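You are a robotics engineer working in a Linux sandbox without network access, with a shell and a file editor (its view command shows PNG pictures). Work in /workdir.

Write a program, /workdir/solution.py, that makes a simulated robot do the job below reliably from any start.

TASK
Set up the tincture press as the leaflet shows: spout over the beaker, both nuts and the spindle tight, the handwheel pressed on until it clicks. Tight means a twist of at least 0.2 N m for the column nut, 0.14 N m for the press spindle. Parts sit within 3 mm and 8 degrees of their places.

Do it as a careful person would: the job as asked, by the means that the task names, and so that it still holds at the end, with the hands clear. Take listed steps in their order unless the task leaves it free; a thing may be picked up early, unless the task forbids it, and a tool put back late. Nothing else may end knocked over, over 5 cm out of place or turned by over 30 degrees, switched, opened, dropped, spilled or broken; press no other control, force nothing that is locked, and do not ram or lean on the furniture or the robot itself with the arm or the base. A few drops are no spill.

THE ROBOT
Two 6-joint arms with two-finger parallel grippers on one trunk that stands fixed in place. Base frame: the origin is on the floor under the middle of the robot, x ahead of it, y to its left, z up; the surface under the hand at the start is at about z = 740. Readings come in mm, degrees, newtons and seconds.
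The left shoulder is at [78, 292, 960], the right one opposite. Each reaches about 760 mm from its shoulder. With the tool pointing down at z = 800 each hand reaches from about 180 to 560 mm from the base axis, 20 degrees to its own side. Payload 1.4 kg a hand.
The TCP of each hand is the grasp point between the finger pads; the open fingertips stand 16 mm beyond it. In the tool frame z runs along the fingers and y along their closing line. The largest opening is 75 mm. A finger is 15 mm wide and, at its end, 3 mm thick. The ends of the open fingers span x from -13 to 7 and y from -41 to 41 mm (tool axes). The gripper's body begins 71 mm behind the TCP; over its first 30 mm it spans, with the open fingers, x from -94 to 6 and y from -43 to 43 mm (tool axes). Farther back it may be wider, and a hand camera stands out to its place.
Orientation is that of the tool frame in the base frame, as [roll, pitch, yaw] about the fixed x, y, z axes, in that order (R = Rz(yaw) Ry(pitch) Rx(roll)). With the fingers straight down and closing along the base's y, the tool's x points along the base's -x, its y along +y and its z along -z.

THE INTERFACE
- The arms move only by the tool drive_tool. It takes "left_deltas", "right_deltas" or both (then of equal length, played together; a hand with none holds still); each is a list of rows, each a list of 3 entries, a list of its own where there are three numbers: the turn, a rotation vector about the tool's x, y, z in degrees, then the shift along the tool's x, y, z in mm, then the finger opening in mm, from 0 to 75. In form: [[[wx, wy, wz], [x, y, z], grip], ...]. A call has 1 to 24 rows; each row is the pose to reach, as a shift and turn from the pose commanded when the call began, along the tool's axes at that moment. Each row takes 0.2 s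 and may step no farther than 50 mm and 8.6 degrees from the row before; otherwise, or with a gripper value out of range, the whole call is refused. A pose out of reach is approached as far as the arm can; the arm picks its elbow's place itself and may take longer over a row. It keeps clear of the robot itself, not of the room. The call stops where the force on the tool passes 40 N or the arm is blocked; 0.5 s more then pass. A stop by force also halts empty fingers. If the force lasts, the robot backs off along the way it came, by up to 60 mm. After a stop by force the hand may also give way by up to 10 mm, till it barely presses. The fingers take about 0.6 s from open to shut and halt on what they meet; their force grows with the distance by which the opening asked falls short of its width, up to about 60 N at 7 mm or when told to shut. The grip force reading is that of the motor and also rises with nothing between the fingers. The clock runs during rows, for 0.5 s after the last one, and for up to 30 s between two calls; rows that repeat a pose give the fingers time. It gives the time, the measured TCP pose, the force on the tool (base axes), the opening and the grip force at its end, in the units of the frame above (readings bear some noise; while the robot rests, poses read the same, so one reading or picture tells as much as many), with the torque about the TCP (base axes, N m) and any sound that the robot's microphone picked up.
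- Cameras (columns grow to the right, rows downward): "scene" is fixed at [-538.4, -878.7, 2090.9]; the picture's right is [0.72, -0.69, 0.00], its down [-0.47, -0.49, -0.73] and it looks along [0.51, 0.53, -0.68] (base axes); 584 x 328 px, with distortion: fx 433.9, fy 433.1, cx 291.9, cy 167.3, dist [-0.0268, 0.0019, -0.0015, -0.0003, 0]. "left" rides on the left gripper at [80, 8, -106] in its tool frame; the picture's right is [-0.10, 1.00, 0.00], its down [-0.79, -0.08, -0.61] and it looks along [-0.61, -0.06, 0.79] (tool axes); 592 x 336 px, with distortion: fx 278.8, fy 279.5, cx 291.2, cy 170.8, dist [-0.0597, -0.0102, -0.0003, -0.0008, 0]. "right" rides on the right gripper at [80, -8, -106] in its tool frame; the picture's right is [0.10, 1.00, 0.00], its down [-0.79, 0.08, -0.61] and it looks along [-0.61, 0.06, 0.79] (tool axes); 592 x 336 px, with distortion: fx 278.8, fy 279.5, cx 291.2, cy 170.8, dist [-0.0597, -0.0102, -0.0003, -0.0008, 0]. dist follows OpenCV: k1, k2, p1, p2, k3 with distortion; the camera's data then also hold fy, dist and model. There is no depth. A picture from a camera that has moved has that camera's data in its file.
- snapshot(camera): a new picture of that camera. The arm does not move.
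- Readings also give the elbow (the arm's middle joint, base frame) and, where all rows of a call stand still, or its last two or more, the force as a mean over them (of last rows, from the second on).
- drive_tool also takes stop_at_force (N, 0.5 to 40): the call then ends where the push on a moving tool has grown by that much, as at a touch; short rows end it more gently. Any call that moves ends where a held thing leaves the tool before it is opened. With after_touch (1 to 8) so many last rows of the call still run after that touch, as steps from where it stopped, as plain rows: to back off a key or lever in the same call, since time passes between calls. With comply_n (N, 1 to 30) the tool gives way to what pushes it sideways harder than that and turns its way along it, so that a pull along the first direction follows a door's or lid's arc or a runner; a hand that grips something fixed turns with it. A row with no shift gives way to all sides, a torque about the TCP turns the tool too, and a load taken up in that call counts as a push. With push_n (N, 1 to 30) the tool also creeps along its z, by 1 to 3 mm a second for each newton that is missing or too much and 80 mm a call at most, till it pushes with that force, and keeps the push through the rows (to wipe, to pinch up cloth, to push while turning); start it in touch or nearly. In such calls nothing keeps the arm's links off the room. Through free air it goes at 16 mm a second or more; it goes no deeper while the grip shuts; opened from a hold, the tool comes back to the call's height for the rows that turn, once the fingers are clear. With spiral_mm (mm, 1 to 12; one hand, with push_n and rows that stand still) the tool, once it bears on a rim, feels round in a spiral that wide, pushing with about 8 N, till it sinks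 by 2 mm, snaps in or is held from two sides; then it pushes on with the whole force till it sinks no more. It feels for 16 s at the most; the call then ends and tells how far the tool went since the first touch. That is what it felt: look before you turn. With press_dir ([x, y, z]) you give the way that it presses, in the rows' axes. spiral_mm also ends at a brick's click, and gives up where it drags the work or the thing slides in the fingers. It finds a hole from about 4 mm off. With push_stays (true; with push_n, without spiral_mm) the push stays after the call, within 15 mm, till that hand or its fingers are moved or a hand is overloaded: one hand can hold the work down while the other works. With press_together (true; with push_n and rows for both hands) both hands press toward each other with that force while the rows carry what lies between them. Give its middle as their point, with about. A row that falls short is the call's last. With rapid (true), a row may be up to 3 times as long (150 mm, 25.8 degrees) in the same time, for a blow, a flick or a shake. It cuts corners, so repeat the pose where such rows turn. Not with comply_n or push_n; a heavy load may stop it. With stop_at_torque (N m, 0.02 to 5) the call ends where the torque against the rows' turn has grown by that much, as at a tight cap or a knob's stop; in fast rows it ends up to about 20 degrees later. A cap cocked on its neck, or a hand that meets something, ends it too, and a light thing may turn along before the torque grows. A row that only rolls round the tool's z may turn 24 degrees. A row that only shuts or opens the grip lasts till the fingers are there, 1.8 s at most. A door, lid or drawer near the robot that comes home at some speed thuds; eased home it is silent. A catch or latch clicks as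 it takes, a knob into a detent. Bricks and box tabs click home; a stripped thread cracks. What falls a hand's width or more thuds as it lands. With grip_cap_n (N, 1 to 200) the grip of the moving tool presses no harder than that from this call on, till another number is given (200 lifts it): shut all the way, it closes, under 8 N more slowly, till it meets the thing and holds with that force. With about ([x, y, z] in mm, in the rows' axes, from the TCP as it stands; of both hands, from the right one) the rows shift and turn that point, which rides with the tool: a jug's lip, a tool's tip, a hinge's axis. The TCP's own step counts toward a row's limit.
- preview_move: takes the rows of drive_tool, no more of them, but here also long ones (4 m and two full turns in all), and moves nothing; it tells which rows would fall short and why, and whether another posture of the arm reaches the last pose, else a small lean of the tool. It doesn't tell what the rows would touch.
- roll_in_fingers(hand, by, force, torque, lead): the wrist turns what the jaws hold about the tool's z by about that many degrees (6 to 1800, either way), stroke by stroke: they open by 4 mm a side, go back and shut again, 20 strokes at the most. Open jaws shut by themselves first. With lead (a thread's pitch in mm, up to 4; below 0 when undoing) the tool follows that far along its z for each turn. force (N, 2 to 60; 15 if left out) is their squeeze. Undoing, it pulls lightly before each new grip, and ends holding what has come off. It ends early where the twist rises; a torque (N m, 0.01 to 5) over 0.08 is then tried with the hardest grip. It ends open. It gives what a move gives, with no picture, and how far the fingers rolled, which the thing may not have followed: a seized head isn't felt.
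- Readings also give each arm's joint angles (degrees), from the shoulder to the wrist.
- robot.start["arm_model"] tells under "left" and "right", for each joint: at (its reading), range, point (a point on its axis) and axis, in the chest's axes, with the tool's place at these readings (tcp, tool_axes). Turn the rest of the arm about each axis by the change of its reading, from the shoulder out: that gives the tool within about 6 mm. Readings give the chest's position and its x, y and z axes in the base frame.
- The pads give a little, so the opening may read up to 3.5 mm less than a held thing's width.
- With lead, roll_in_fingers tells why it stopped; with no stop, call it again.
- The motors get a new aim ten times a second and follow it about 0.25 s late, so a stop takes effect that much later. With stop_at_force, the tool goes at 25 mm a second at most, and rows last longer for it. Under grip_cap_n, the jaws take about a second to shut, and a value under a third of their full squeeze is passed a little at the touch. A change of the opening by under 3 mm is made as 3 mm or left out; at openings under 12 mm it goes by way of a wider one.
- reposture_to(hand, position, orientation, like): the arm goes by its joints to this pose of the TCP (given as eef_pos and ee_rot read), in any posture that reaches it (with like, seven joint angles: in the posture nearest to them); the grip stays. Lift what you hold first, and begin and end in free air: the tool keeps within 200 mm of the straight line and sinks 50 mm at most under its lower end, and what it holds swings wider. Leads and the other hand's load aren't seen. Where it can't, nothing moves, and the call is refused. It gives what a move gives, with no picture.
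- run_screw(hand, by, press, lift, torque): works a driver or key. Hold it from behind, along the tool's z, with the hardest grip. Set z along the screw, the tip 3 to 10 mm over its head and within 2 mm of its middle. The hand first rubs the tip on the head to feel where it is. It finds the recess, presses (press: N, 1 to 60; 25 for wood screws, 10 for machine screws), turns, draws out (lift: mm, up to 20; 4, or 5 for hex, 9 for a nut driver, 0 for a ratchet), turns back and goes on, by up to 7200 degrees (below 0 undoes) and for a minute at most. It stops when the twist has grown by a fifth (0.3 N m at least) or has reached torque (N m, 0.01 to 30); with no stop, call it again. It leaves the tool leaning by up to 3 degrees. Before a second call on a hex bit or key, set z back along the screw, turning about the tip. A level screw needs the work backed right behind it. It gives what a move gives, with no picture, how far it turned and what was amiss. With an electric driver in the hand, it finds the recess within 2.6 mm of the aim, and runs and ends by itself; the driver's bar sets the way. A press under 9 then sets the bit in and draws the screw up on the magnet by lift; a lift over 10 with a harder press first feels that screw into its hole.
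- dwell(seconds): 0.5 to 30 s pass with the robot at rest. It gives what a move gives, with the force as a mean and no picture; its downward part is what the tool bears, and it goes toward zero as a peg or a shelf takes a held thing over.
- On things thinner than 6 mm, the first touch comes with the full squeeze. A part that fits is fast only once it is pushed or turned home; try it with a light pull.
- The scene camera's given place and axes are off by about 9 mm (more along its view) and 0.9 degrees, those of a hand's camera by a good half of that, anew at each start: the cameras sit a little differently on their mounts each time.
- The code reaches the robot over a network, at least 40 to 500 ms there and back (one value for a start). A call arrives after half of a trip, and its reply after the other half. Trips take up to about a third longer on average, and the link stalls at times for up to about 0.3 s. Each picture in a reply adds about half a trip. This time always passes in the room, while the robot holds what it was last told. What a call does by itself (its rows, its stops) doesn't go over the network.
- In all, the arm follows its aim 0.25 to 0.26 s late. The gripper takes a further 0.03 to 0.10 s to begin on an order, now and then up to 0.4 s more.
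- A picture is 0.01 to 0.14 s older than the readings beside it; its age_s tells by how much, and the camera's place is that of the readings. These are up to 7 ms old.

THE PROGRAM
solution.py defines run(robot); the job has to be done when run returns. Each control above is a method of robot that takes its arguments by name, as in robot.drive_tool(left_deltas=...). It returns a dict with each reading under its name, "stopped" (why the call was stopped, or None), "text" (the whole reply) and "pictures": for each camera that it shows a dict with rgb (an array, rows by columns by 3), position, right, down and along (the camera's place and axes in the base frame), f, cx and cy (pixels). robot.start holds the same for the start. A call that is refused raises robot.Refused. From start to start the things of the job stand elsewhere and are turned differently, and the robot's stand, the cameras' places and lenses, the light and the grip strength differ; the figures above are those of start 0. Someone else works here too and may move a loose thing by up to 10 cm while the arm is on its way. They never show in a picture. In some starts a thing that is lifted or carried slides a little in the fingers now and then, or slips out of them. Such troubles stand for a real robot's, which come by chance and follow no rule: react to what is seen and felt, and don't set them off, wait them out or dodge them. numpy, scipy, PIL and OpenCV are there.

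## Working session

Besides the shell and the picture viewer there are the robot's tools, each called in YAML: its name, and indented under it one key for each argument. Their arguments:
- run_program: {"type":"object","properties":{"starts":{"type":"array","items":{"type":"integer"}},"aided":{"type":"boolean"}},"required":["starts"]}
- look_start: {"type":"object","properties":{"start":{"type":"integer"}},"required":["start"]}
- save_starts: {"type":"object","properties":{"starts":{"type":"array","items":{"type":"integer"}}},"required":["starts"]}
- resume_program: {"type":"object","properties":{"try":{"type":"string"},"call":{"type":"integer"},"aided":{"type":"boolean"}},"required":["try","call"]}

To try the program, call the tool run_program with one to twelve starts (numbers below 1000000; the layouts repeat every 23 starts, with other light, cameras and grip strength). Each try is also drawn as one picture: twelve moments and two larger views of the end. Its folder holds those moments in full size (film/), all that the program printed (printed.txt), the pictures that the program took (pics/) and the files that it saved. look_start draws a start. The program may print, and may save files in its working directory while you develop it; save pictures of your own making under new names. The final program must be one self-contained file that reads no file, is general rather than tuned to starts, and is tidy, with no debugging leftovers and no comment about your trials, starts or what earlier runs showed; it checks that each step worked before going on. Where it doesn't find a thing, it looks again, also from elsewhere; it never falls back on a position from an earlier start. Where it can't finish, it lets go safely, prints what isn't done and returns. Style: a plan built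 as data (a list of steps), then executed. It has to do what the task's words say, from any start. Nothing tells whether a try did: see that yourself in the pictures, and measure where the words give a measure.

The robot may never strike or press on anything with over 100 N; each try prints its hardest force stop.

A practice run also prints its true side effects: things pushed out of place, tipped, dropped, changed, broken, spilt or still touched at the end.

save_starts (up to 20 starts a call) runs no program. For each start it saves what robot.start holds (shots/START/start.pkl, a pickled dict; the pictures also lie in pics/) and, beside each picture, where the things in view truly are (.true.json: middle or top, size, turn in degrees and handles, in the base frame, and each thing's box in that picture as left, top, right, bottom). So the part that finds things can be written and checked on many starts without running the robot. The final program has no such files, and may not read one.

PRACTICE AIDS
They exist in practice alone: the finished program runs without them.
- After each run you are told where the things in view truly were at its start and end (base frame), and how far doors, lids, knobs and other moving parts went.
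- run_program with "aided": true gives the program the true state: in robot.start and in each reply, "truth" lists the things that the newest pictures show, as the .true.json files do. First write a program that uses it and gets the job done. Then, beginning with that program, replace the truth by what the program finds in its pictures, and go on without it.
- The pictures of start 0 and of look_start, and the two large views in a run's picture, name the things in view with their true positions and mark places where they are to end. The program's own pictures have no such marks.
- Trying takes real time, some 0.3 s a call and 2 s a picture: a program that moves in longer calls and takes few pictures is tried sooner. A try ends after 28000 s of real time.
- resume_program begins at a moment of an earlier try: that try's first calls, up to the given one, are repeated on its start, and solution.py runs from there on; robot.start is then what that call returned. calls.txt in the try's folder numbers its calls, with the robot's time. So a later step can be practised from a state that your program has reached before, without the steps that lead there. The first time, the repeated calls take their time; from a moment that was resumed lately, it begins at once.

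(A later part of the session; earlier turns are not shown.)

```bash
cd /workdir; cat src/j_fitter.py
```

```text
# ---------------------------------------------------------------- putting the press together

# Where to try, in mm from the seat's middle, when a part will not go in.
FEELERS = np.array([[0, 0, 0], [0, 0, 0], [1, 0, 0], [-1, 0, 0], [0, 1, 0], [0, -1, 0]])
# Forces (N) and sizes of shaking that ease a part down once it has entered.
EASINGS = ((3, 1.3), (3, 2.0), (5, 1.3), (2, 2.6), (6, 2.0))
# Grips for turning an upright part.
TWIST_GRIPS = {"nut": pinch(3, 6, np.arange(0.0, 61, 5)), "spindle": pinch(62, 6, np.arange(0.0, 91, 7.5))}


@dataclass(eq=False)
class Seat:
    """Where a part belongs. `entry`, `halt` and `slack` are heights above its home."""
    kind: str
    on: str  # the part that it is centred on
    height: float  # of its underside over that part's
    entry: float  # where it first meets what guides it
    halt: float = 0.0  # how far the hand takes it
    slack: float = 1.8  # how much higher still counts as in
    play: float = 4.7  # and how far aside
    rub: float = 0.0  # how widely it may be rubbed round on its guides to find them
    at: tuple = PEDESTAL
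    marks: tuple = ((0.0, 0.0, 0.0),)  # the points of the part that are lined up
    aim: float = 1.0  # how exactly it must be lined up
    reach: float = 430.0  # up to which distance from the shoulder the arm is exact enough
    pitch: float = 0.0  # of its thread
    twist: float = 0.0  # N m that it is tightened to
    thing: Thing = None

    def strain(self, distance):
        return (np.maximum(distance - self.reach, 0) / 80) ** 2 + (np.maximum(275 - distance, 0) / 40) ** 2


class Fitter(Carrier):
    """Seats, screws on and presses on the parts."""

    def part_for(self, seat):
        """The part for a seat; of the nuts, one that is still loose."""
        if seat.thing is None:
            loose = [thing for thing in self.parts if thing.kind == seat.kind and thing.parent is None]
            return min(loose, key=lambda thing: norm(thing.position - self.place(seat)[:3, 3]))
        return seat.thing

    def place(self, seat, yaw=0.0, rise=0.0):
        on = self.part(seat.on)
        x, y, _ = apply(on.pose, np.r_[seat.at, 0] if on is self.base else on.shape.height * UP)
        return raised(pose(rot_z(yaw_of(self.base.pose) + yaw), [x, y, on.position[2] + seat.height]), rise)

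    def rise(self, seat):
        return seat.thing.position[2] - self.place(seat)[2, 3]

    def beside(self, seat):
        return (seat.thing.position - self.place(seat)[:3, 3]) * [1, 1, 0]

    def place_base(self, seats):
        """Draws the base to where the arms work well on those seats and all of it is surely on the table."""
        def merit(places):
            overhang = on_map(self.room.off_table, apply(places, foot_of(self.base))).max(-1)
            total = (np.maximum(overhang - 3, 0) / 7) ** 2
            for seat in seats:
                spot, part = apply(places, np.r_[seat.at, 0]), self.part_for(seat)
                far = [reach_of(side, part.middle) > 590 and side != self.nearest_side(part) for side in SIGN]
                reaches = [reach_of(side, spot) for side in SIGN]
                total += np.min([seat.strain(reach) + RELAY * relay for reach, relay in zip(reaches, far)], 0)
                total += (np.maximum(np.max(reaches, 0) - seat.reach - 150, 0) / 200) ** 2
            return total

        for _ in range(4):
            if not self.haul(self.base, merit, merit(self.base.pose) - RELAY):
                break

    def seating(self, seat):
        """Prices an arm's grips for seating the part."""
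        def costs(side, grips):
            T, entry = self.place(seat, 0, seat.halt), seat.entry - seat.halt
            if seat.pitch:
                found = self.room.sweeps(side, seat.thing, T, grips, 0, entry + HOVER, 135)[0]
            else:
                found = self.room.seat_costs(side, seat.thing, T @ HANDLING[seat.kind].spins, grips, entry).min(0)
            return found + seat.strain(reach_of(side, T[:3, 3]))

        return costs

    def watch(self, arm, seat):
        """Brings the other hand's camera to look at the seat from the side. Returns the arms that see it."""
        points = apply(self.place(seat, 0, seat.entry + np.array([-12.0, -4, 4, 12, 20])), np.array(seat.marks))
        q = self.room.vantage(arm.other, 0, points.reshape(-1, 3), [15, 28, 42], [260, 320, 390, 480], crosswise=True)
        return [arm, arm.other] if self.reaches(arm.other, q, 0) else [arm]

    def see_seat(self, arm, eyes, seat, slip=1.0, doubt=False):
        return self.see_held(arm, eyes, self.base, self.part(seat.on), slip=slip, doubt=doubt)

    def touch_down(self, arm, eyes, seat, yaw, aside):
        """Lines the part up just over its seat, then lowers it by the shoulder alone, while friction holds the rest.

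        Returns how far beside the seat's middle it has landed.
        """
        thing, marks = seat.thing, np.array(seat.marks)
        for patience in (0.8, 1.0, 1.2, 1.5, 2.0):
            arc = twists(arm.side, arm.stance.true_joints(), thing.position)[:3, 1]
            q = solve(arm.side, shifted(self.place(seat, yaw, seat.entry), aside) @ inverse(thing.local))
            if self.room.clearances(arm.side, q[None], arm.opening)[0, 2:].min() < -4:
                raise Setback(f"the {seat.kind} has turned too far in the fingers")
            arm.settle(forward(arm.side, q + [0, 6 / arc[2], 0, 0, 0, 0]), speed=8)
            self.see_seat(arm, eyes, seat, 0.3)
            off = apply(thing.pose, marks) - apply(self.place(seat, yaw, seat.entry), marks) - aside
            above = off[:, 2].mean()
            if norm((off - arc * above / arc[2])[:, :2]).max() < patience * seat.aim:
                break
        q = arm.aim.copy()
        q[1] = arm.joints[1] - (above + 4) / arc[2] - arm.sag[1] + STICTION[1] * arm.friction[1] + 0.3
        arm.run(list(np.linspace(arm.aim, q, 6)[1:]) + [q])
        self.see_seat(arm, eyes, seat, 0.5)
        return (apply(thing.pose, marks) - apply(self.place(seat, yaw), marks)).mean(0) * [1, 1, 0]

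    def ease_down(self, arm, eyes, seat, yaw):
        """Pushes the part lightly and shakes it. Tells whether it went all the way in."""
        thing = seat.thing
        for number, (force, shake) in enumerate(EASINGS):
            rise = self.rise(seat)
            if number > 1:
                arm.glide(self.place(seat, yaw, rise + 3) @ inverse(thing.local), speed=4)
            to = seat.halt if rise < seat.entry - 3 else max(seat.halt, seat.entry - 8)
            arm.bear([self.place(seat, yaw, to) @ inverse(thing.local)], thing.local[:3, 3],
                     -force * UP * (seat.kind != "herb"), shake=shake)
            self.see_seat(arm, eyes, seat)
            if seat.rub and self.rise(seat) > seat.entry - 3:
                hand = self.place(seat, yaw, seat.entry - 4) @ inverse(thing.local)
                arm.rub(hand, thing.local[:3, 3], -2 * UP, seat.rub)
                self.see_seat(arm, eyes, seat)
            if norm(self.beside(seat)) > seat.play * (1 + self.whim / 3):
                return False
            if self.rise(seat) < seat.halt + seat.slack:
                return True
            if self.rise(seat) > seat.entry - 3:
                return False
        return False

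    def insert(self, arm, seat, yaw, took=lambda: True):
        """Puts the held part in its seat, anew until it is in and `took()`. Returns the arms that watch."""
        thing = seat.thing
        self.make_way(arm)
        self.travel(arm, self.place(seat, yaw, seat.entry + HOVER) @ inverse(thing.local))
        drift = np.zeros(3)
        for number, aside in enumerate((1 + self.whim) * FEELERS):
            eyes = self.watch(arm, seat)
            if not self.see_seat(arm, eyes, seat, doubt=number in (1, 3)):
                raise Setback(f"the {seat.kind} does not show in the fingers")
            landed = self.touch_down(arm, eyes, seat, yaw, aside - drift)
            drift = np.clip(drift + 0.5 * np.clip(landed - aside, -2, 2), -2, 2)
            if self.ease_down(arm, eyes, seat, yaw) and took():
                return eyes
            arm.bear([self.place(seat, yaw, seat.entry + 9) @ inverse(thing.local)], thing.local[:3, 3], 0 * UP, 6, 1.3)
        raise Setback(f"the {seat.kind} would not go in")

    def stack(self, seat):
        """Sets a part in its seat, lets go, and looks whether it sits right."""
        thing = seat.thing = self.part_for(seat)
        if thing.parent is self.base and np.isinf(self.taking(thing, HANDLING[seat.kind].grips).min()):
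            return self.coax(seat)
        arm, spins = self.fetch(thing, self.seating(seat)), HANDLING[seat.kind].spins
        costs = self.room.seat_costs(arm.side, thing, self.place(seat, 0, seat.halt) @ spins,
                                     inverse(thing.local)[None], seat.entry - seat.halt)
        yaw = HANDLING[seat.kind].turns[self.best(costs)[0]]
        try:
            eyes = self.insert(arm, seat, yaw)
        except Setback:
            eyes = [arm]
            if not arm.empty or norm(self.beside(seat)) > 15:
                raise
        arm.relax()
        self.belief.put(thing, self.base, inverse(self.base.pose) @ raised(thing.pose, -seat.halt), LOOSE)
        (self.slip_off if HANDLING[seat.kind].release < 3 and not arm.empty else self.let_go)(arm)
        self.inspect(eyes, seat, yaw)

    def coax(self, seat):
        """Draws a part that lies askew on the press, where no grip fits, into its seat with a fingertip."""
        thing, below = seat.thing, (self.base, self.part(seat.on))
        if seat.kind not in TOUCH_POINTS:
            raise Setback(f"no grip fits on the {seat.kind}")
        _, hands, extra = next(self.holds(thing))
        stages = [hands, backed_off(hands, 20), backed_off(hands, 50), shifted(hands, -self.beside(seat))]
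        extra = extra + 2 * (tilt_of(hands) > 170)  # a corner of the fingertip catches better than its flat end
        a, k = self.best(np.array([self.room.costs(side, stages, 0, [thing]) + extra for side in SIGN]))
        arm, hold = self.arms[a], inverse(thing.pose) @ hands[k]
        self.make_way(arm)
        self.travel(arm, backed_off(hands[k], 50), 0)
        eyes = self.watch(arm, seat)
        self.see(eyes, *below, thing)
        way = -self.beside(seat)
        hand = shifted(self.poke(arm, thing, thing.pose @ hold, way), way)
        for force in (1, 2, 3, 4):
            arm.rub(hand, FINGERTIP, force * unit(way) - 4 * UP, 5)
            self.belief.loosen(thing, LOOSE)
            self.see(eyes, *below, thing, guesses=[thing.local, inverse(self.base.pose) @ self.place(seat)])
            if self.rise(seat) < seat.slack / 2 or self.beside(seat) @ way > 0:
                break
        arm.relax()
        self.withdraw(arm, 45)
        self.inspect(eyes, seat, 0)

    def flaw(self, seat, yaw):
        """How far a part is off its seat, as a share of what may pass."""
        miss = inverse(self.place(seat, yaw)) @ seat.thing.pose
        return max(norm(miss[:2, 3]) / 4, miss[2, 3] / (seat.slack + 1), tilt_of(miss) / 4,
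                   abs(yaw_of(miss)) / 5 * (seat.kind == "pan")) * (seat.kind != "herb")

    def inspect(self, eyes, seat, yaw):
        """Looks whether a part that has been let go sits right; in doubt, also from above."""
        thing, below = seat.thing, (self.base, self.part(seat.on))
        seated = inverse(self.base.pose) @ self.place(seat, yaw_of(thing.local))
        cases = [(1.1, [seated], SEATED), (1.0, [thing.local], LOOSE), (0.87, tipped(seated, 5)[1:], LOOSE)]
        self.see(eyes[::-1], *below)
        views = self.views
        self.belief.choose(views, thing, cases)
        if thing.support < 0.4 or self.flaw(seat, yaw) > 1:
            views = views + self.examine(apply(thing.pose, thing.shape.height * UP), 210, *below)
            with self.belief.recalling(views):
                self.belief.choose(views, thing, cases)
        if thing.support < 0.3:
            self.mislay(thing)
            raise Setback(f"the {seat.kind} is not in its seat")
        if self.flaw(seat, yaw) > 1 + self.whim / 3 and thing.support >= 0.4:
            raise Setback(f"the {seat.kind} sits askew")
        self.settle_in(seat, max(0, self.rise(seat)) if seat.kind == "wheel" else 0)
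        for view in self.views:
            self.belief.match(view, thing, 0.5)

    def settle_in(self, seat, rise):
        """Takes the part to stand upright on its seat's axis."""
        T = pose(rot_z(yaw_of(seat.thing.pose)), self.place(seat, 0, rise)[:3, 3])
        self.belief.put(seat.thing, self.base, inverse(self.base.pose) @ T, SEATED)

    def turn(self, arm, T, grip, first, last, force, **options):
        """Swings the hand round a part at T to the last of two yaws, bearing down. Returns the yaw that it gets to."""
        def yaw():
            middle = (first + last) / 2
            return middle + wrap(yaw_of(inverse(T) @ arm.pose @ inverse(grip)) - middle)

        hands = T @ pose(rot_z(np.linspace(yaw(), last, 17)[1:])) @ grip
        with contextlib.suppress(Stop):
            arm.bear(list(hands), apply(inverse(grip), grip[2, 3] * UP), -force * UP, speed=35, **options)
        return yaw()

    def start_thread(self, seat):
        """Sets the part on its thread and turns it until a light pull no longer lifts it."""
        thing = seat.thing
        arm = self.fetch(thing, self.seating(seat))
        _, (first,), (last,) = self.room.sweeps(arm.side, thing, self.place(seat, 0, seat.halt),
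                                                inverse(thing.local)[None], 0, seat.entry + HOVER - seat.halt, 135)

        def took():
            self.park(arm.other)
            T, grip = self.place(seat, 0, self.rise(seat)), inverse(thing.local)
            self.turn(arm, T, grip, first, last, 4)
            height = thing.position[2]
            arm.bear([arm.pose], thing.local[:3, 3], 4 * UP, shake=1.3)
            lifted = thing.position[2] - height
            arm.relax()
            if lifted > 4:
                self.turn(arm, raised(T, lifted), grip, last, first, 0)
            return lifted <= 4

        self.insert(arm, seat, first, took)
        self.settle_in(seat, seat.halt - 1)
        self.belief.loosen(thing, (0, 0, 1.7, 0, 0, 0))
        self.let_go(arm)

    def screw_on(self, seat):
        """Starts a part on its thread and turns it, stroke by stroke, until the twist stops several in a row."""
        thing = seat.thing = self.part_for(seat)
        if thing.parent is not self.base:
            self.start_thread(seat)
        handling, grips, rise = HANDLING[seat.kind], TWIST_GRIPS[seat.kind], max(self.rise(seat), 0)
        sweeps = np.array([self.room.sweeps(side, thing, self.place(seat, 0, rise), grips, rise, 0, 210)
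                           for side in SIGN])
        a, g = self.best(sweeps[:, 0] + (180 - tilt_of(grips)) / 50)
        arm, grip, (first, last) = self.arms[a], grips[g], sweeps[a, 1:, g]
        self.make_way(arm)
        self.travel(arm, backed_off(self.place(seat, first, rise) @ grip, 30), handling.loose)
        self.see([arm], self.base, thing)
        stalls, at_home = 0, 0.0
        for _ in range(int((rise / seat.pitch + 3) * 360 / (first - last) * 1.5)):
            T = self.place(seat, 0, max(self.rise(seat), 0))
            if norm(arm.pose[:3, 3] - (T @ pose(rot_z(first)) @ grip)[:3, 3]) > 2.5:
                arm.settle(T @ pose(rot_z(first)) @ grip, speed=10)
            angle = first - self.stroke(arm, seat, T, grip, first, last)
            self.settle_in(seat, max(self.rise(seat) - seat.pitch * angle / 360, 0))
            self.turn(arm, self.place(seat, 0, self.rise(seat)), grip, last, first, 0)
            self.see([arm], self.base, thing)
            at_home += angle * (self.rise(seat) < seat.slack / 2)
            stalls = (stalls + 1) * (angle < first - last - 8 and self.rise(seat) < 2 * seat.slack)
            if stalls >= (2 if angle < 25 else 3) or at_home > 360 * (1 + seat.slack / seat.pitch):
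                return self.withdraw(arm, 30)
        raise Setback(f"the {seat.kind} did not come tight")

    def stroke(self, arm, seat, T, grip, first, last):
        """Grips, turns until the twist is enough, and lets go. Returns the yaw that the hand gets to."""
        handling, near = HANDLING[seat.kind], self.rise(seat) < seat.slack + seat.pitch / 2
        arm.jaws(0, 3, grip_cap_n=handling.force)
        if not handling.fits(arm.opening):
            gone = arm.opening < handling.width / 2
            arm.jaws(handling.loose)
            if gone:
                self.withdraw(arm, 45)
                self.mislay(seat.thing)
            raise Setback(f"the jaws missed the {seat.kind}")
        yaw = self.turn(arm, T, grip, first, last, 2, turn=3 if near else 8, stop_at_torque=seat.twist * (2 - near))
        arm.run([arm.joints - arm.sag] * 4, [0, 0, handling.loose, handling.loose])
        return yaw

    def press_on(self, seat):
        """Sets a part in its seat and presses on its middle, harder and harder, until it clicks."""
        if seat.thing is None or seat.thing.parent is not self.base:
            self.link.clicks = 0
            self.stack(seat)
        if self.link.clicks:
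            return
        thing, top = seat.thing, seat.thing.shape.height * UP
        hands = pokes(apply(thing.pose, top) + 2 * UP, ANY_TURN, np.arange(0.0, 61, 5), [0])
        tips = apply(inverse(hands), apply(thing.pose, top))
        costs = [self.room.costs(arm.side, [hands, backed_off(hands, 25)], 0)
                 + [norm(arm.strain(q, tip, UP)) * 4 for q, tip in zip(solve(arm.side, hands), tips)]
                 for arm in self.arms]
        a, k = self.best(np.array(costs))
        arm, hold = self.arms[a], inverse(thing.pose) @ hands[k]
        self.make_way(arm)
        self.travel(arm, backed_off(hands[k], 25), 0)
        self.see([arm], self.base, thing)
        arm.settle(thing.pose @ hold, speed=6)
        for force in (4, 10, 15, 20, 25, 30, 35):
            if not self.link.clicks:
                arm.bear([raised(thing.pose @ hold, -3)], tips[k], -force * UP, shake=1.0)
        arm.relax()
        self.withdraw(arm, 30)
        if not self.link.clicks:
            raise Setback(f"the {seat.kind} did not click")

    def mislay(self, thing):
        """Looks on the table for a part that has fallen."""
        thing.fell = True
        self.belief.lay(thing, lying(thing.kind, *thing.middle[:2]), 10)
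        self.search(thing, [], norm(CELLS - thing.middle[:2]) < 200)

    def recover(self):
        """Frees the hands after a setback; what one of them holds is set down on the table."""
        for arm in self.arms:
            thing = arm.held
            arm.relax()
            if thing is None:
                if self.elbow_room(arm) < 15:
                    arm.jaws(min(75, arm.opening + 12), 3)
                    self.withdraw(arm, 45)
            elif arm.empty:
                arm.held, thing.parent, thing.local = None, None, lying(thing.kind, *thing.middle[:2])
                self.withdraw(arm, 45)
                self.mislay(thing)
            else:
                if arm.slack(solve(arm.side, raised(arm.pose, 30))) > 0:
                    arm.glide(raised(arm.pose, 30), speed=6)
                self.set_down(arm, *self.room.stops(thing))

    def lower_and_let_go(self, arm):
        """As a last resort: lowers what a hand holds until it rests on something."""
        if arm.held is not None:
            with contextlib.suppress(Setback):
                arm.bear([raised(arm.pose, TABLE - arm.held.skin[:, 2].min())], 0 * UP, 0 * UP, stop_at_force=12)
            self.let_go(arm)

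    def clear_off(self):
        for arm in self.arms:
            self.make_way(arm)
```

```bash
cd /workdir; for s in 84 89 98; do echo == $s; cat runs/034_start$s/printed.txt | cut -c1-150 | uniq -c | head -40; done; grep -n "TUMBLES" -A8 src/b_shapes.py | head -60; nproc
```

```text
== 84
      1 Done: find the parts
      1 Setback: stopped in row 6 (left hand): the held thing left the tool; the commanded pose is now the measured one
      1 Done: draw the base near
      1 Done: stand the beaker in the brass ring
      1 Done: set the drip pan in the steel ring, its spout over the beaker
      1 Done: lay the drain plate on the pan's pin
      1 Done: stand the basket round the plate
      1 Done: put the herb bundle in the basket
      1 Done: put the piston in the basket
      1 Done: set the pressure block on the piston
      1 Done: draw the base nearer
      1 Done: lay the crossbar on the columns
      7 Setback: the arms cannot get there
      1 Not done: tighten the first column nut; tighten the second column nut; screw the spindle in tight; press the handwheel on until it clicks
== 89
      1 Done: find the parts
      1 Done: draw the base near
      1 Done: stand the beaker in the brass ring
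      1 Setback: stopped in row 6 (left hand): the held thing left the tool; the commanded pose is now the measured one
      1 Done: set the drip pan in the steel ring, its spout over the beaker
      1 Done: lay the drain plate on the pan's pin
      1 Done: stand the basket round the plate
      1 Done: put the herb bundle in the basket
      1 Done: put the piston in the basket
      1 Done: set the pressure block on the piston
      1 Done: draw the base nearer
      1 Setback: the bar would not go in
      1 Done: lay the crossbar on the columns
      1 Done: tighten the first column nut
      1 Done: tighten the second column nut
      7 Setback: no free path
      1 Not done: screw the spindle in tight; press the handwheel on until it clicks
== 98
      1 Done: find the parts
      1 Done: draw the base near
      1 Done: stand the beaker in the brass ring
      1 Done: set the drip pan in the steel ring, its spout over the beaker
      1 Done: lay the drain plate on the pan's pin
      1 Done: stand the basket round the plate
      1 Done: put the herb bundle in the basket
      1 Done: put the piston in the basket
      1 Done: set the pressure block on the piston
      1 Done: draw the base nearer
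      1 Setback: the bar has turned too far in the fingers
     27 Setback: the arms cannot get there
      1 Not done: lay the crossbar on the columns; tighten the first column nut; tighten the second column nut; screw the spindle in tight; press the handwhee
183:TUMBLES = {**dict.fromkeys(SHAPES, (0,)), **dict.fromkeys(("basket", "herb"), (0, 90)),
184-           **dict.fromkeys(("beaker", "block", "nut", "wheel"), (0, 90, 180)), "spindle": (83.3,)}
185-
186-
187-def lying(kind, x, y, yaw=0.0, tumble=None):
188-    """The pose of a part that lies on the table by itself."""
189:    shape, tumble = SHAPES[kind], TUMBLES[kind][0] if tumble is None else tumble
190-    R = rot_y(-tumble) @ rot_z(180 * (tumble > 0))
191-    return on_table(x, y, yaw) @ pose(R, [-R[0] @ shape.middle, 0, -(shape.skin @ R[2]).min() * (tumble > 0)])
192-
193-
194-def on_its_side(tumble):
195-    return 45 < tumble < 135
196-
197-
2
```

```bash
cd /workdir; cat tmp/sheet2.py; ls runs/034_start98/pics | tail -12; tail -25 runs/034_start98/calls.txt | cut -c1-200; ls runs/034_start84/pics | tail -6; tail -5 runs/034_start84/calls.txt | cut -c1-200; ls runs/034_start89/pics | tail -6; tail -8 runs/034_start89/calls.txt | cut -c1-200; ls runs/034_start89; cat dev/rp.py
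```

```text
# usage: sheet2.py RUN cols scale call...  (snapshot calls nearest after each number)
import sys,glob,cv2,numpy as np
run=f'/workdir/runs/{sys.argv[1]}';cols=int(sys.argv[2]);S=float(sys.argv[3])
snaps=[int(l.split()[0]) for l in open(f'{run}/calls.txt') if 'snapshot' in l]
pics=sorted([f for f in glob.glob(f'{run}/pics/*.png') if 'scene' not in f and not f.split('/')[-1].startswith('000')],key=lambda f:int(f.split('/')[-1].split('_')[0]))
ims=[]
for a in sys.argv[4:]:
    k=next(i for i,n in enumerate(snaps) if n>=int(a));f=pics[k-len(snaps)]
    im=cv2.imread(f)[::-1,::-1];im=cv2.resize((255*(im/255.)**.75).astype(np.uint8),None,fx=S,fy=S,interpolation=cv2.INTER_AREA if S<1 else cv2.INTER_CUBIC)
    cv2.putText(im,f'{snaps[k]} {f.split("/")[-1][:-4]}',(3,14),0,.5,(0,255,255),1);ims.append(im)
ims+=[0*ims[0]]*(-len(ims)%cols)
cv2.imwrite('/workdir/tmp/a.png',np.vstack([np.hstack(ims[i:i+cols]) for i in range(0,len(ims),cols)]))
436_right.json
436_right.png
437_left.json
437_left.png
441_right.json
441_right.png
442_left.json
442_left.png
445_right.json
445_right.png
446_left.json
446_left.png
437 794.9 s drive_tool
438 796.0 s drive_tool
439 798.3 s drive_tool
440 802.8 s drive_tool
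441 803.8 s drive_tool
442 805.1 s drive_tool
443 806.2 s drive_tool
444 807.5 s drive_tool
445 808.5 s drive_tool
446 813.0 s drive_tool
447 814.0 s drive_tool
448 815.3 s drive_tool
449 816.4 s drive_tool
450 817.7 s drive_tool
451 818.8 s drive_tool
452 823.4 s drive_tool
453 824.4 s drive_tool
454 825.7 s drive_tool
455 826.8 s drive_tool
456 828.1 s drive_tool
457 829.2 s drive_tool
458 830.9 s drive_tool
459 832.8 s drive_tool
460 836.1 s drive_tool
461 839.6 s drive_tool
531_right.json
531_right.png
535_right.json
535_right.png
536_left.json
536_left.png
504 1052.9 s drive_tool
505 1067.0 s drive_tool
506 1068.1 s drive_tool
507 1071.6 s drive_tool
508 1075.4 s drive_tool
987_left.json
987_left.png
993_left.json
993_left.png
998_left.json
998_left.png
949 2120.9 s drive_tool
950 2122.1 s drive_tool
951 2130.2 s drive_tool
952 2131.4 s drive_tool
953 2139.3 s drive_tool
954 2140.5 s drive_tool
955 2148.8 s drive_tool
956 2150.0 s drive_tool
calls.txt
film
film.png
pics
printed.txt
solution.py
# replay planning from a saved state with a perfectly tracking robot; prints clearances along the rows
import sys;sys.path.insert(0,'/workdir/dev')
from ld import *
def last(run,n):return max(int(f[-8:-4]) for f in glob.glob(f'/workdir/runs/{run}/s[0-9]*.pkl') if int(f[-8:-4])<=n)
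class Done(Exception):pass
def fake(w,every=3):
    def drive(moves,free=False,**k):
        for a,(rows,grips) in moves.items():
            print(' drive',a.side,len(rows),'other',a.other.joints.round());names=['table','room','body']+[t.kind for t in w.things if not isinstance(t.parent,Arm)]
            for q in rows[::every]+rows[-1:]:
                q=q+a.offset;g=w.room.clearances(a.side,q[None],a.opening)[0];P,R=arm_balls(a.side,q,a.opening);d=BODY.distance(P)-R;k=8+d[8:].argmin()
                O,S=arm_balls(a.other.side,a.other.stance.true_joints(),a.other.opening);ap=(norm(P[:,None]-O)-R[:,None]-S).min()
                print('  ',(q-a.offset).round().astype(int),'tcp',forward(a.side,q)[:3,3].round().astype(int),'body',P[k].round().astype(int),int(R[k]),int(d[k]),'oth',int(ap),{m:round(float(x)) for m,x in zip(names,g) if x<25})
            old=a.stance;a.aim=rows[-1];a.stance=Stance(a,rows[-1],a.opening);w.belief.follow(old,a.stance)
    def look(self):raise Done()
    g=Arm.run.__globals__;g['drive']=drive;Arm.look=look
def tr(f,*a):
    try:f(*a)
    except Done:pass
```

```bash
cd /workdir; cat src/g_finding.py | sed -n 100,198p; sed -n 95,182p src/b_shapes.py
```

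```text
        yaw = yaws[maps[(slice(None), *cell)].argmax()]
        edges, T = max((edge_fit(views, Thing(kind, lying(kind, *CELLS[cell], yaw + turn, tumble)), others)
                        for turn in turns), key=lambda fit: fit[0])
        found.append((colour[cell] * (edges / 0.3) ** 2, T))
        colour[norm(CELLS - CELLS[cell]) < 15 + SHAPES[kind].radius] = 0
    return sorted(found, key=lambda entry: -entry[0])


def line_up(belief, views, kinds, together):
    """Learns the arms' errors roughly, from boldly coloured parts that several pictures show."""
    seen = [(score, view, Thing(kind, T)) for kind in kinds for view in views
            for score, T in sightings([view], kind, 0, IN_REACH, most=2) if score > 0.25]
    seen.sort(key=lambda entry: -entry[0])
    pixels = np.array([view.pixels(thing.middle) for _, view, thing in seen])
    marks = [next(k for k, (_, _, first) in enumerate(seen)
                  if first.kind == thing.kind and norm(first.middle - thing.middle) < together) for _, _, thing in seen]
    firsts, marks = np.unique(marks, return_inverse=True)
    places = np.array([seen[k][2].middle for k in firsts])
    arms = list(dict.fromkeys(view.arm for view in views))
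    roots = [np.linalg.cholesky(offset_prior(arm.side)) for arm in arms]

    def misses(x):
        for arm, root, error in zip(arms, roots, x[:12].reshape(2, 6)):
            arm.offset = root @ error
        points = (places + np.c_[x[12:].reshape(-1, 2), np.zeros(len(places))])[marks]
        shown = {view: view.pixels(points) for view in views}
        return np.array([shown[view][k] for k, (_, view, _) in enumerate(seen)]) - pixels

    x = np.zeros(12 + 2 * len(places))
    for doubt in (40, 15, 5, 3):
        weights = 0.5 / np.hypot(1, norm(misses(x)) / doubt) ** 2
        x = least_squares(lambda x: np.r_[(misses(x) * weights[:, None]).ravel(), x[:12], x[12:] / 200], x).x
    misses(x)
    for arm in arms:
        belief.reset(arm, 0.2 * offset_prior(arm.side))


@dataclass
class Fit:
    """A part as it may lie: its colour's score, how many points of its outline show, and the belief that follows."""
    thing: Thing
    score: float
    shown: int
    state: tuple
    merit: float = 0.0
    rank: float = 0.0

    def weigh(self, fits, was):
        """Judges it by itself and beside the other fits, given how the part lay before."""
        thing = self.thing
        same_spot = [fit for fit in fits if norm(fit.thing.middle - thing.middle) < max(thing.shape.radius, 25)]
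        whole = max(fit.shown for fit in same_spot if fit.thing.tumble == thing.tumble)
        as_it_was = row_length(was.pose, thing.pose, 15, 15) < 1 and not was.fell
        self.merit = max(fit.score for fit in same_spot) * thing.support * (1 if thing.tumble == was.tumble else 0.75)
        self.rank = self.merit * thing.support * self.shown / whole * (1.5 if as_it_was else 1)


def try_on(belief, views, thing, T, facing):
    """Matches a part to the nearest pictures, beginning at the pose T. Tells how much of its outline they show."""
    alike = likenesses(thing.kind, T)
    belief.lay(thing, alike[(alike[:, :3, 0] @ facing).argmax()], 6)
    weights = np.array([len(view.outline(thing, belief.things)[0]) / norm(view.camera()[:3, 3] - thing.middle) ** 3
                        for view in views])
    order = np.argsort(-weights)[:4]
    supports = [belief.match(views[k], thing, 0.4) for k in order]
    if thing.kind == "pan":
        belief.find_spout([views[k] for k in order], thing, 180, bearing(facing) - yaw_of(thing.pose))
        supports = [belief.match(views[k], thing, 0.4) for k in order]
    thing.support = supports @ weights[order] / (weights[order].sum() + 1e-12)
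    return 1 + sum(len(views[k].outline(thing, belief.things)[0]) for k in order)


def pick_out(belief, views, thing, allowed):
    """Looks for a part among the allowed cells. Puts it where one place stands out; else lists the likely ones."""
    others, was = [other for other in belief.things if other is not thing], replace(thing)
    for other in others:
        if other.parent is None:
            allowed = allowed & (apart_from(other.skin) > 6)
    before, fits = belief.saved(thing), []
    tries = [(score, T) for tumble in (TUMBLES[thing.kind] if thing.fell else [thing.tumble])
             for score, T in sightings(views, thing.kind, tumble, allowed, others)[:3] if score > 0.03]
    for score, T in tries + [(0.0, was.pose)] * (thing in belief.things):
        shown = try_on(belief, views, thing, T, was.pose[:3, 0])
        if thing.tumble == was.tumble and norm(thing.middle - was.middle) < 15:
            score = 2.5 * max(score, 0.055 * (thing.support > 0.55))
        if on_map(allowed, thing.middle) or score > 0.13:
            fits.append(Fit(replace(thing), score, shown, belief.saved(thing)))
        belief.restore(before)
    for fit in fits:
        fit.weigh(fits, was)
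    if not fits:
        return False, []
    best, *others = sorted(fits, key=lambda fit: -fit.rank)
    rivals = [fit for fit in others if norm(fit.thing.middle - best.thing.middle) > max(40, thing.shape.radius)]
    least, lead = (0.085, 2.5) if len(views) < 13 else (0.04, 1.6)
    if best.merit > least and (thing.kind == "nut" or not rivals or best.rank > lead * rivals[0].rank):
        belief.restore(best.state)
        return True, []
    return False, [fit.thing.middle for fit in (best, *rivals)]


@dataclass
class Ring:
    """A circle drawn on a part: the edge of a hole, or the middle of a wire or a stripe."""
    r: float
    z: float
    at: tuple = (0.0, 0.0)
    look: int = EDGE
    near_half: bool = False

    def edges(self, eye, step):
        points, directions = circle(self.r, self.z, self.at, min(step / (1 + (self.look == STRIPE)), self.r / 3))
        seen = ((points[:, :2] - self.at) * (eye - points)[:, :2]).sum(1) > (0 if self.near_half else -np.inf)
        return [(points[seen], directions[seen])]


@dataclass
class Line:
    a: tuple
    b: tuple
    look: int = EDGE

    def edges(self, eye, step):
        return [segment(self.a, self.b, step)]


class Shape:
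    def __init__(self, *pieces, step=3.0):
        self.pieces, self.step = pieces, step
        self.solids = [p for p in pieces if isinstance(p, (Drum, Box))]
        corners = np.vstack([p.corners() for p in self.solids])
        self.low, self.high = corners.min(0), corners.max(0)
        self.middle = (self.low + self.high) / 2
        self.radius = norm(self.high - self.low) / 2
        self.height = self.high[2]
        self.skin = np.vstack([points for solid in self.solids for points in solid.skin()])

    def outline(self, eye):
        """Points on the edges as seen from `eye`, their directions, and their looks."""
        found = [(p, d, np.full(len(p), piece.look)) for piece in self.pieces for p, d in piece.edges(eye, self.step)]
        return tuple(np.concatenate(column) for column in zip(*found))

    def hides(self, eye, points):
        rays = eye - points
        rays[np.abs(rays) < 1e-6] = 1e-6
        near = 1 / norm(rays)
        return np.any([solid.hides(points, rays, near) for solid in self.solids], axis=0)

    def distance(self, points):
        return np.min([solid.distance(points) for solid in self.solids], axis=0)


PEDESTAL = (0.0, 22.0)
BEAKER_RING = (0.0, -45.5)
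COLUMNS = ((72.0, 22.0), (-72.0, 22.0))
BOARD_TOP, PEDESTAL_TOP, COLUMN_TOP, STUD_TOP = 18.0, 64.0, 178.5, 205.0
SPOUT = Shape(Box((-7, -62, 5), (7, -38, 6.5), False), Line((-6.3, -61.8, 5.7), (6.3, -61.8, 5.7), WIRE),
              *[line for x in (-6.3, 6.3) for line in (
                  Line((x, -38, 13.8), (x, -61.8, 13.8), WIRE), Line((x, -61.8, 13.8), (x, -61.8, 5), WIRE),
                  Line((1.1 * x, -38, 5), (1.1 * x, -61.8, 5)))], step=2.0)

SHAPES = {
    "base": Shape(Box((-100, -78, 0), (100, 78, BOARD_TOP)), Drum(42, BOARD_TOP, PEDESTAL_TOP, "bs", PEDESTAL),
                  Ring(40.5, 65.6, PEDESTAL, WIRE), Ring(23.1, 19.9, BEAKER_RING, WIRE),
                  *[piece for at in COLUMNS for piece in (
                      Drum(12.4, BOARD_TOP, 23.7, "t", at), Drum(7.7, 26, COLUMN_TOP, "ts", at),
                      Drum(3.9, COLUMN_TOP, STUD_TOP, "ts", at))], step=4.0),
    "beaker": Shape(Drum(20, 0, 39.6, "bs", hollow=True), Ring(19.9, 33.8, look=STRIPE), step=2.5),
    "pan": Shape(Drum(38, 0, 22, "s", hollow=True), Ring(38, 0, near_half=True), Ring(36.7, 1.6),
                 Ring(37.4, 21.6, look=WIRE), *SPOUT.pieces, step=2.5),
    "plate": Shape(Drum(26.3, 0.3, 10, "tb"), Ring(3.8, 9.7)),
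    "basket": Shape(Drum(29, 0, 70, "bs", hollow=True), Ring(28.4, 70, look=WIRE)),
    "herb": Shape(Drum(23.9, 6, 42, "s"), Drum(19.5, 0, 48), Ring(23.9, 6, near_half=True),
                  Ring(24.3, 24, look=WIRE, near_half=True)),
    "piston": Shape(Drum(26.4, 0, 12), Drum(10.8, 12, 29.5, "ts")),
    "block": Shape(Drum(22, 0, 24), Ring(7.6, 24)),
    "bar": Shape(Box((-88, -15, 0), (88, 15, 17.8)), Drum(13.8, 17.8, 22, "tb"), Ring(8.2, 22),
                 Ring(4.3, 17.8, (72, 0)), Ring(4.3, 17.8, (-72, 0))),
    "nut": Shape(Drum(13.9, 4, 14), Drum(8.5, 0, 4, ""), Ring(4.0, 14), step=2.0),
    "spindle": Shape(Drum(5.7, 0, 23.4, "bs"), Drum(6.3, 23.4, 60.7, "s"), Drum(12.8, 60.7, 74.3),
                     Drum(3.9, 74.3, 85.2, "ts"), step=2.0),
    "wheel": Shape(Drum(28.5, 5.8, 18), Drum(12, 0, 5.8, "")),
    "rest": Shape(Box((-32, -32, 0), (32, 32, 34)), Ring(7, 34)),
}


# By which angles a part may be turned over where it lies. The first is how it should lie, the others follow a fall.
```

```bash
cd /workdir; cat > tmp/sh3.py <<'E'
import sys,cv2,numpy as np
cols=int(sys.argv[1]);S=float(sys.argv[2]);ims=[]
for f in sys.argv[3:]:
    im=cv2.imread('/workdir/runs/'+f+'.png')[::-1,::-1];im=cv2.resize((255*(im/255.)**.75).astype(np.uint8),None,fx=S,fy=S,interpolation=cv2.INTER_CUBIC)
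    cv2.putText(im,f,(3,14),0,.5,(0,255,255),1);ims.append(im)
ims+=[0*ims[0]]*(-len(ims)%cols)
cv2.imwrite('/workdir/tmp/a.png',np.vstack([np.hstack(ims[i:i+cols]) for i in range(0,len(ims),cols)]))
E
ls runs/034_start98/pics | grep png | tail -12 | tr '\n' ' '; ls runs/034_start84/pics | grep png | head -50 | tr '\n' ' '; grep -n "snapshot" runs/034_start89/calls.txt | tail -5; sed -n 925,950p runs/034_start89/calls.txt | tr '\n' ';'
python tmp/sh3.py 2 1.2 034_start98/pics/436_right 034_start98/pics/437_left 034_start98/pics/445_right 034_start98/pics/446_left 034_start89/pics/993_left 034_start89/pics/998_left
```

```text
427_right.png 428_left.png 430_right.png 431_left.png 433_right.png 434_left.png 436_right.png 437_left.png 441_right.png 442_left.png 445_right.png 446_left.png 000_left.png 000_right.png 000_scene.png 004_left.png 005_right.png 008_left.png 009_right.png 011_left.png 012_right.png 015_left.png 016_right.png 018_left.png 019_right.png 023_right.png 027_left.png 031_right.png 037_left.png 039_left.png 043_left.png 052_right.png 057_left.png 059_left.png 063_left.png 067_left.png 069_left.png 075_left.png 080_right.png 086_left.png 087_right.png 090_left.png 091_right.png 093_left.png 094_right.png 096_left.png 097_right.png 102_left.png 103_right.png 106_left.png 112_left.png 116_right.png 117_left.png 122_right.png 123_left.png 126_left.png 130_right.png 132_right.png 137_right.png 140_right.png 145_right.png 146_left.png 923:923 2040.0 s snapshot
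929:929 2052.7 s snapshot
934:934 2061.6 s snapshot
937:937 2069.4 s snapshot
940:940 2078.0 s snapshot
925 2045.4 s drive_tool;926 2048.8 s drive_tool;927 2050.6 s drive_tool;928 2052.4 s drive_tool;929 2052.7 s snapshot;930 2054.4 s drive_tool;931 2057.9 s drive_tool;932 2059.5 s drive_tool;933 2061.3 s drive_tool;934 2061.6 s snapshot;935 2063.6 s drive_tool;936 2069.1 s drive_tool;937 2069.4 s snapshot;938 2074.0 s drive_tool;939 2077.6 s drive_tool;940 2078.0 s snapshot;941 2087.8 s drive_tool;942 2089.4 s drive_tool;943 2092.1 s drive_tool;944 2093.3 s drive_tool;945 2101.7 s drive_tool;946 2102.9 s drive_tool;947 2111.3 s drive_tool;948 2112.6 s drive_tool;949 2120.9 s drive_tool;950 2122.1 s drive_tool;
```

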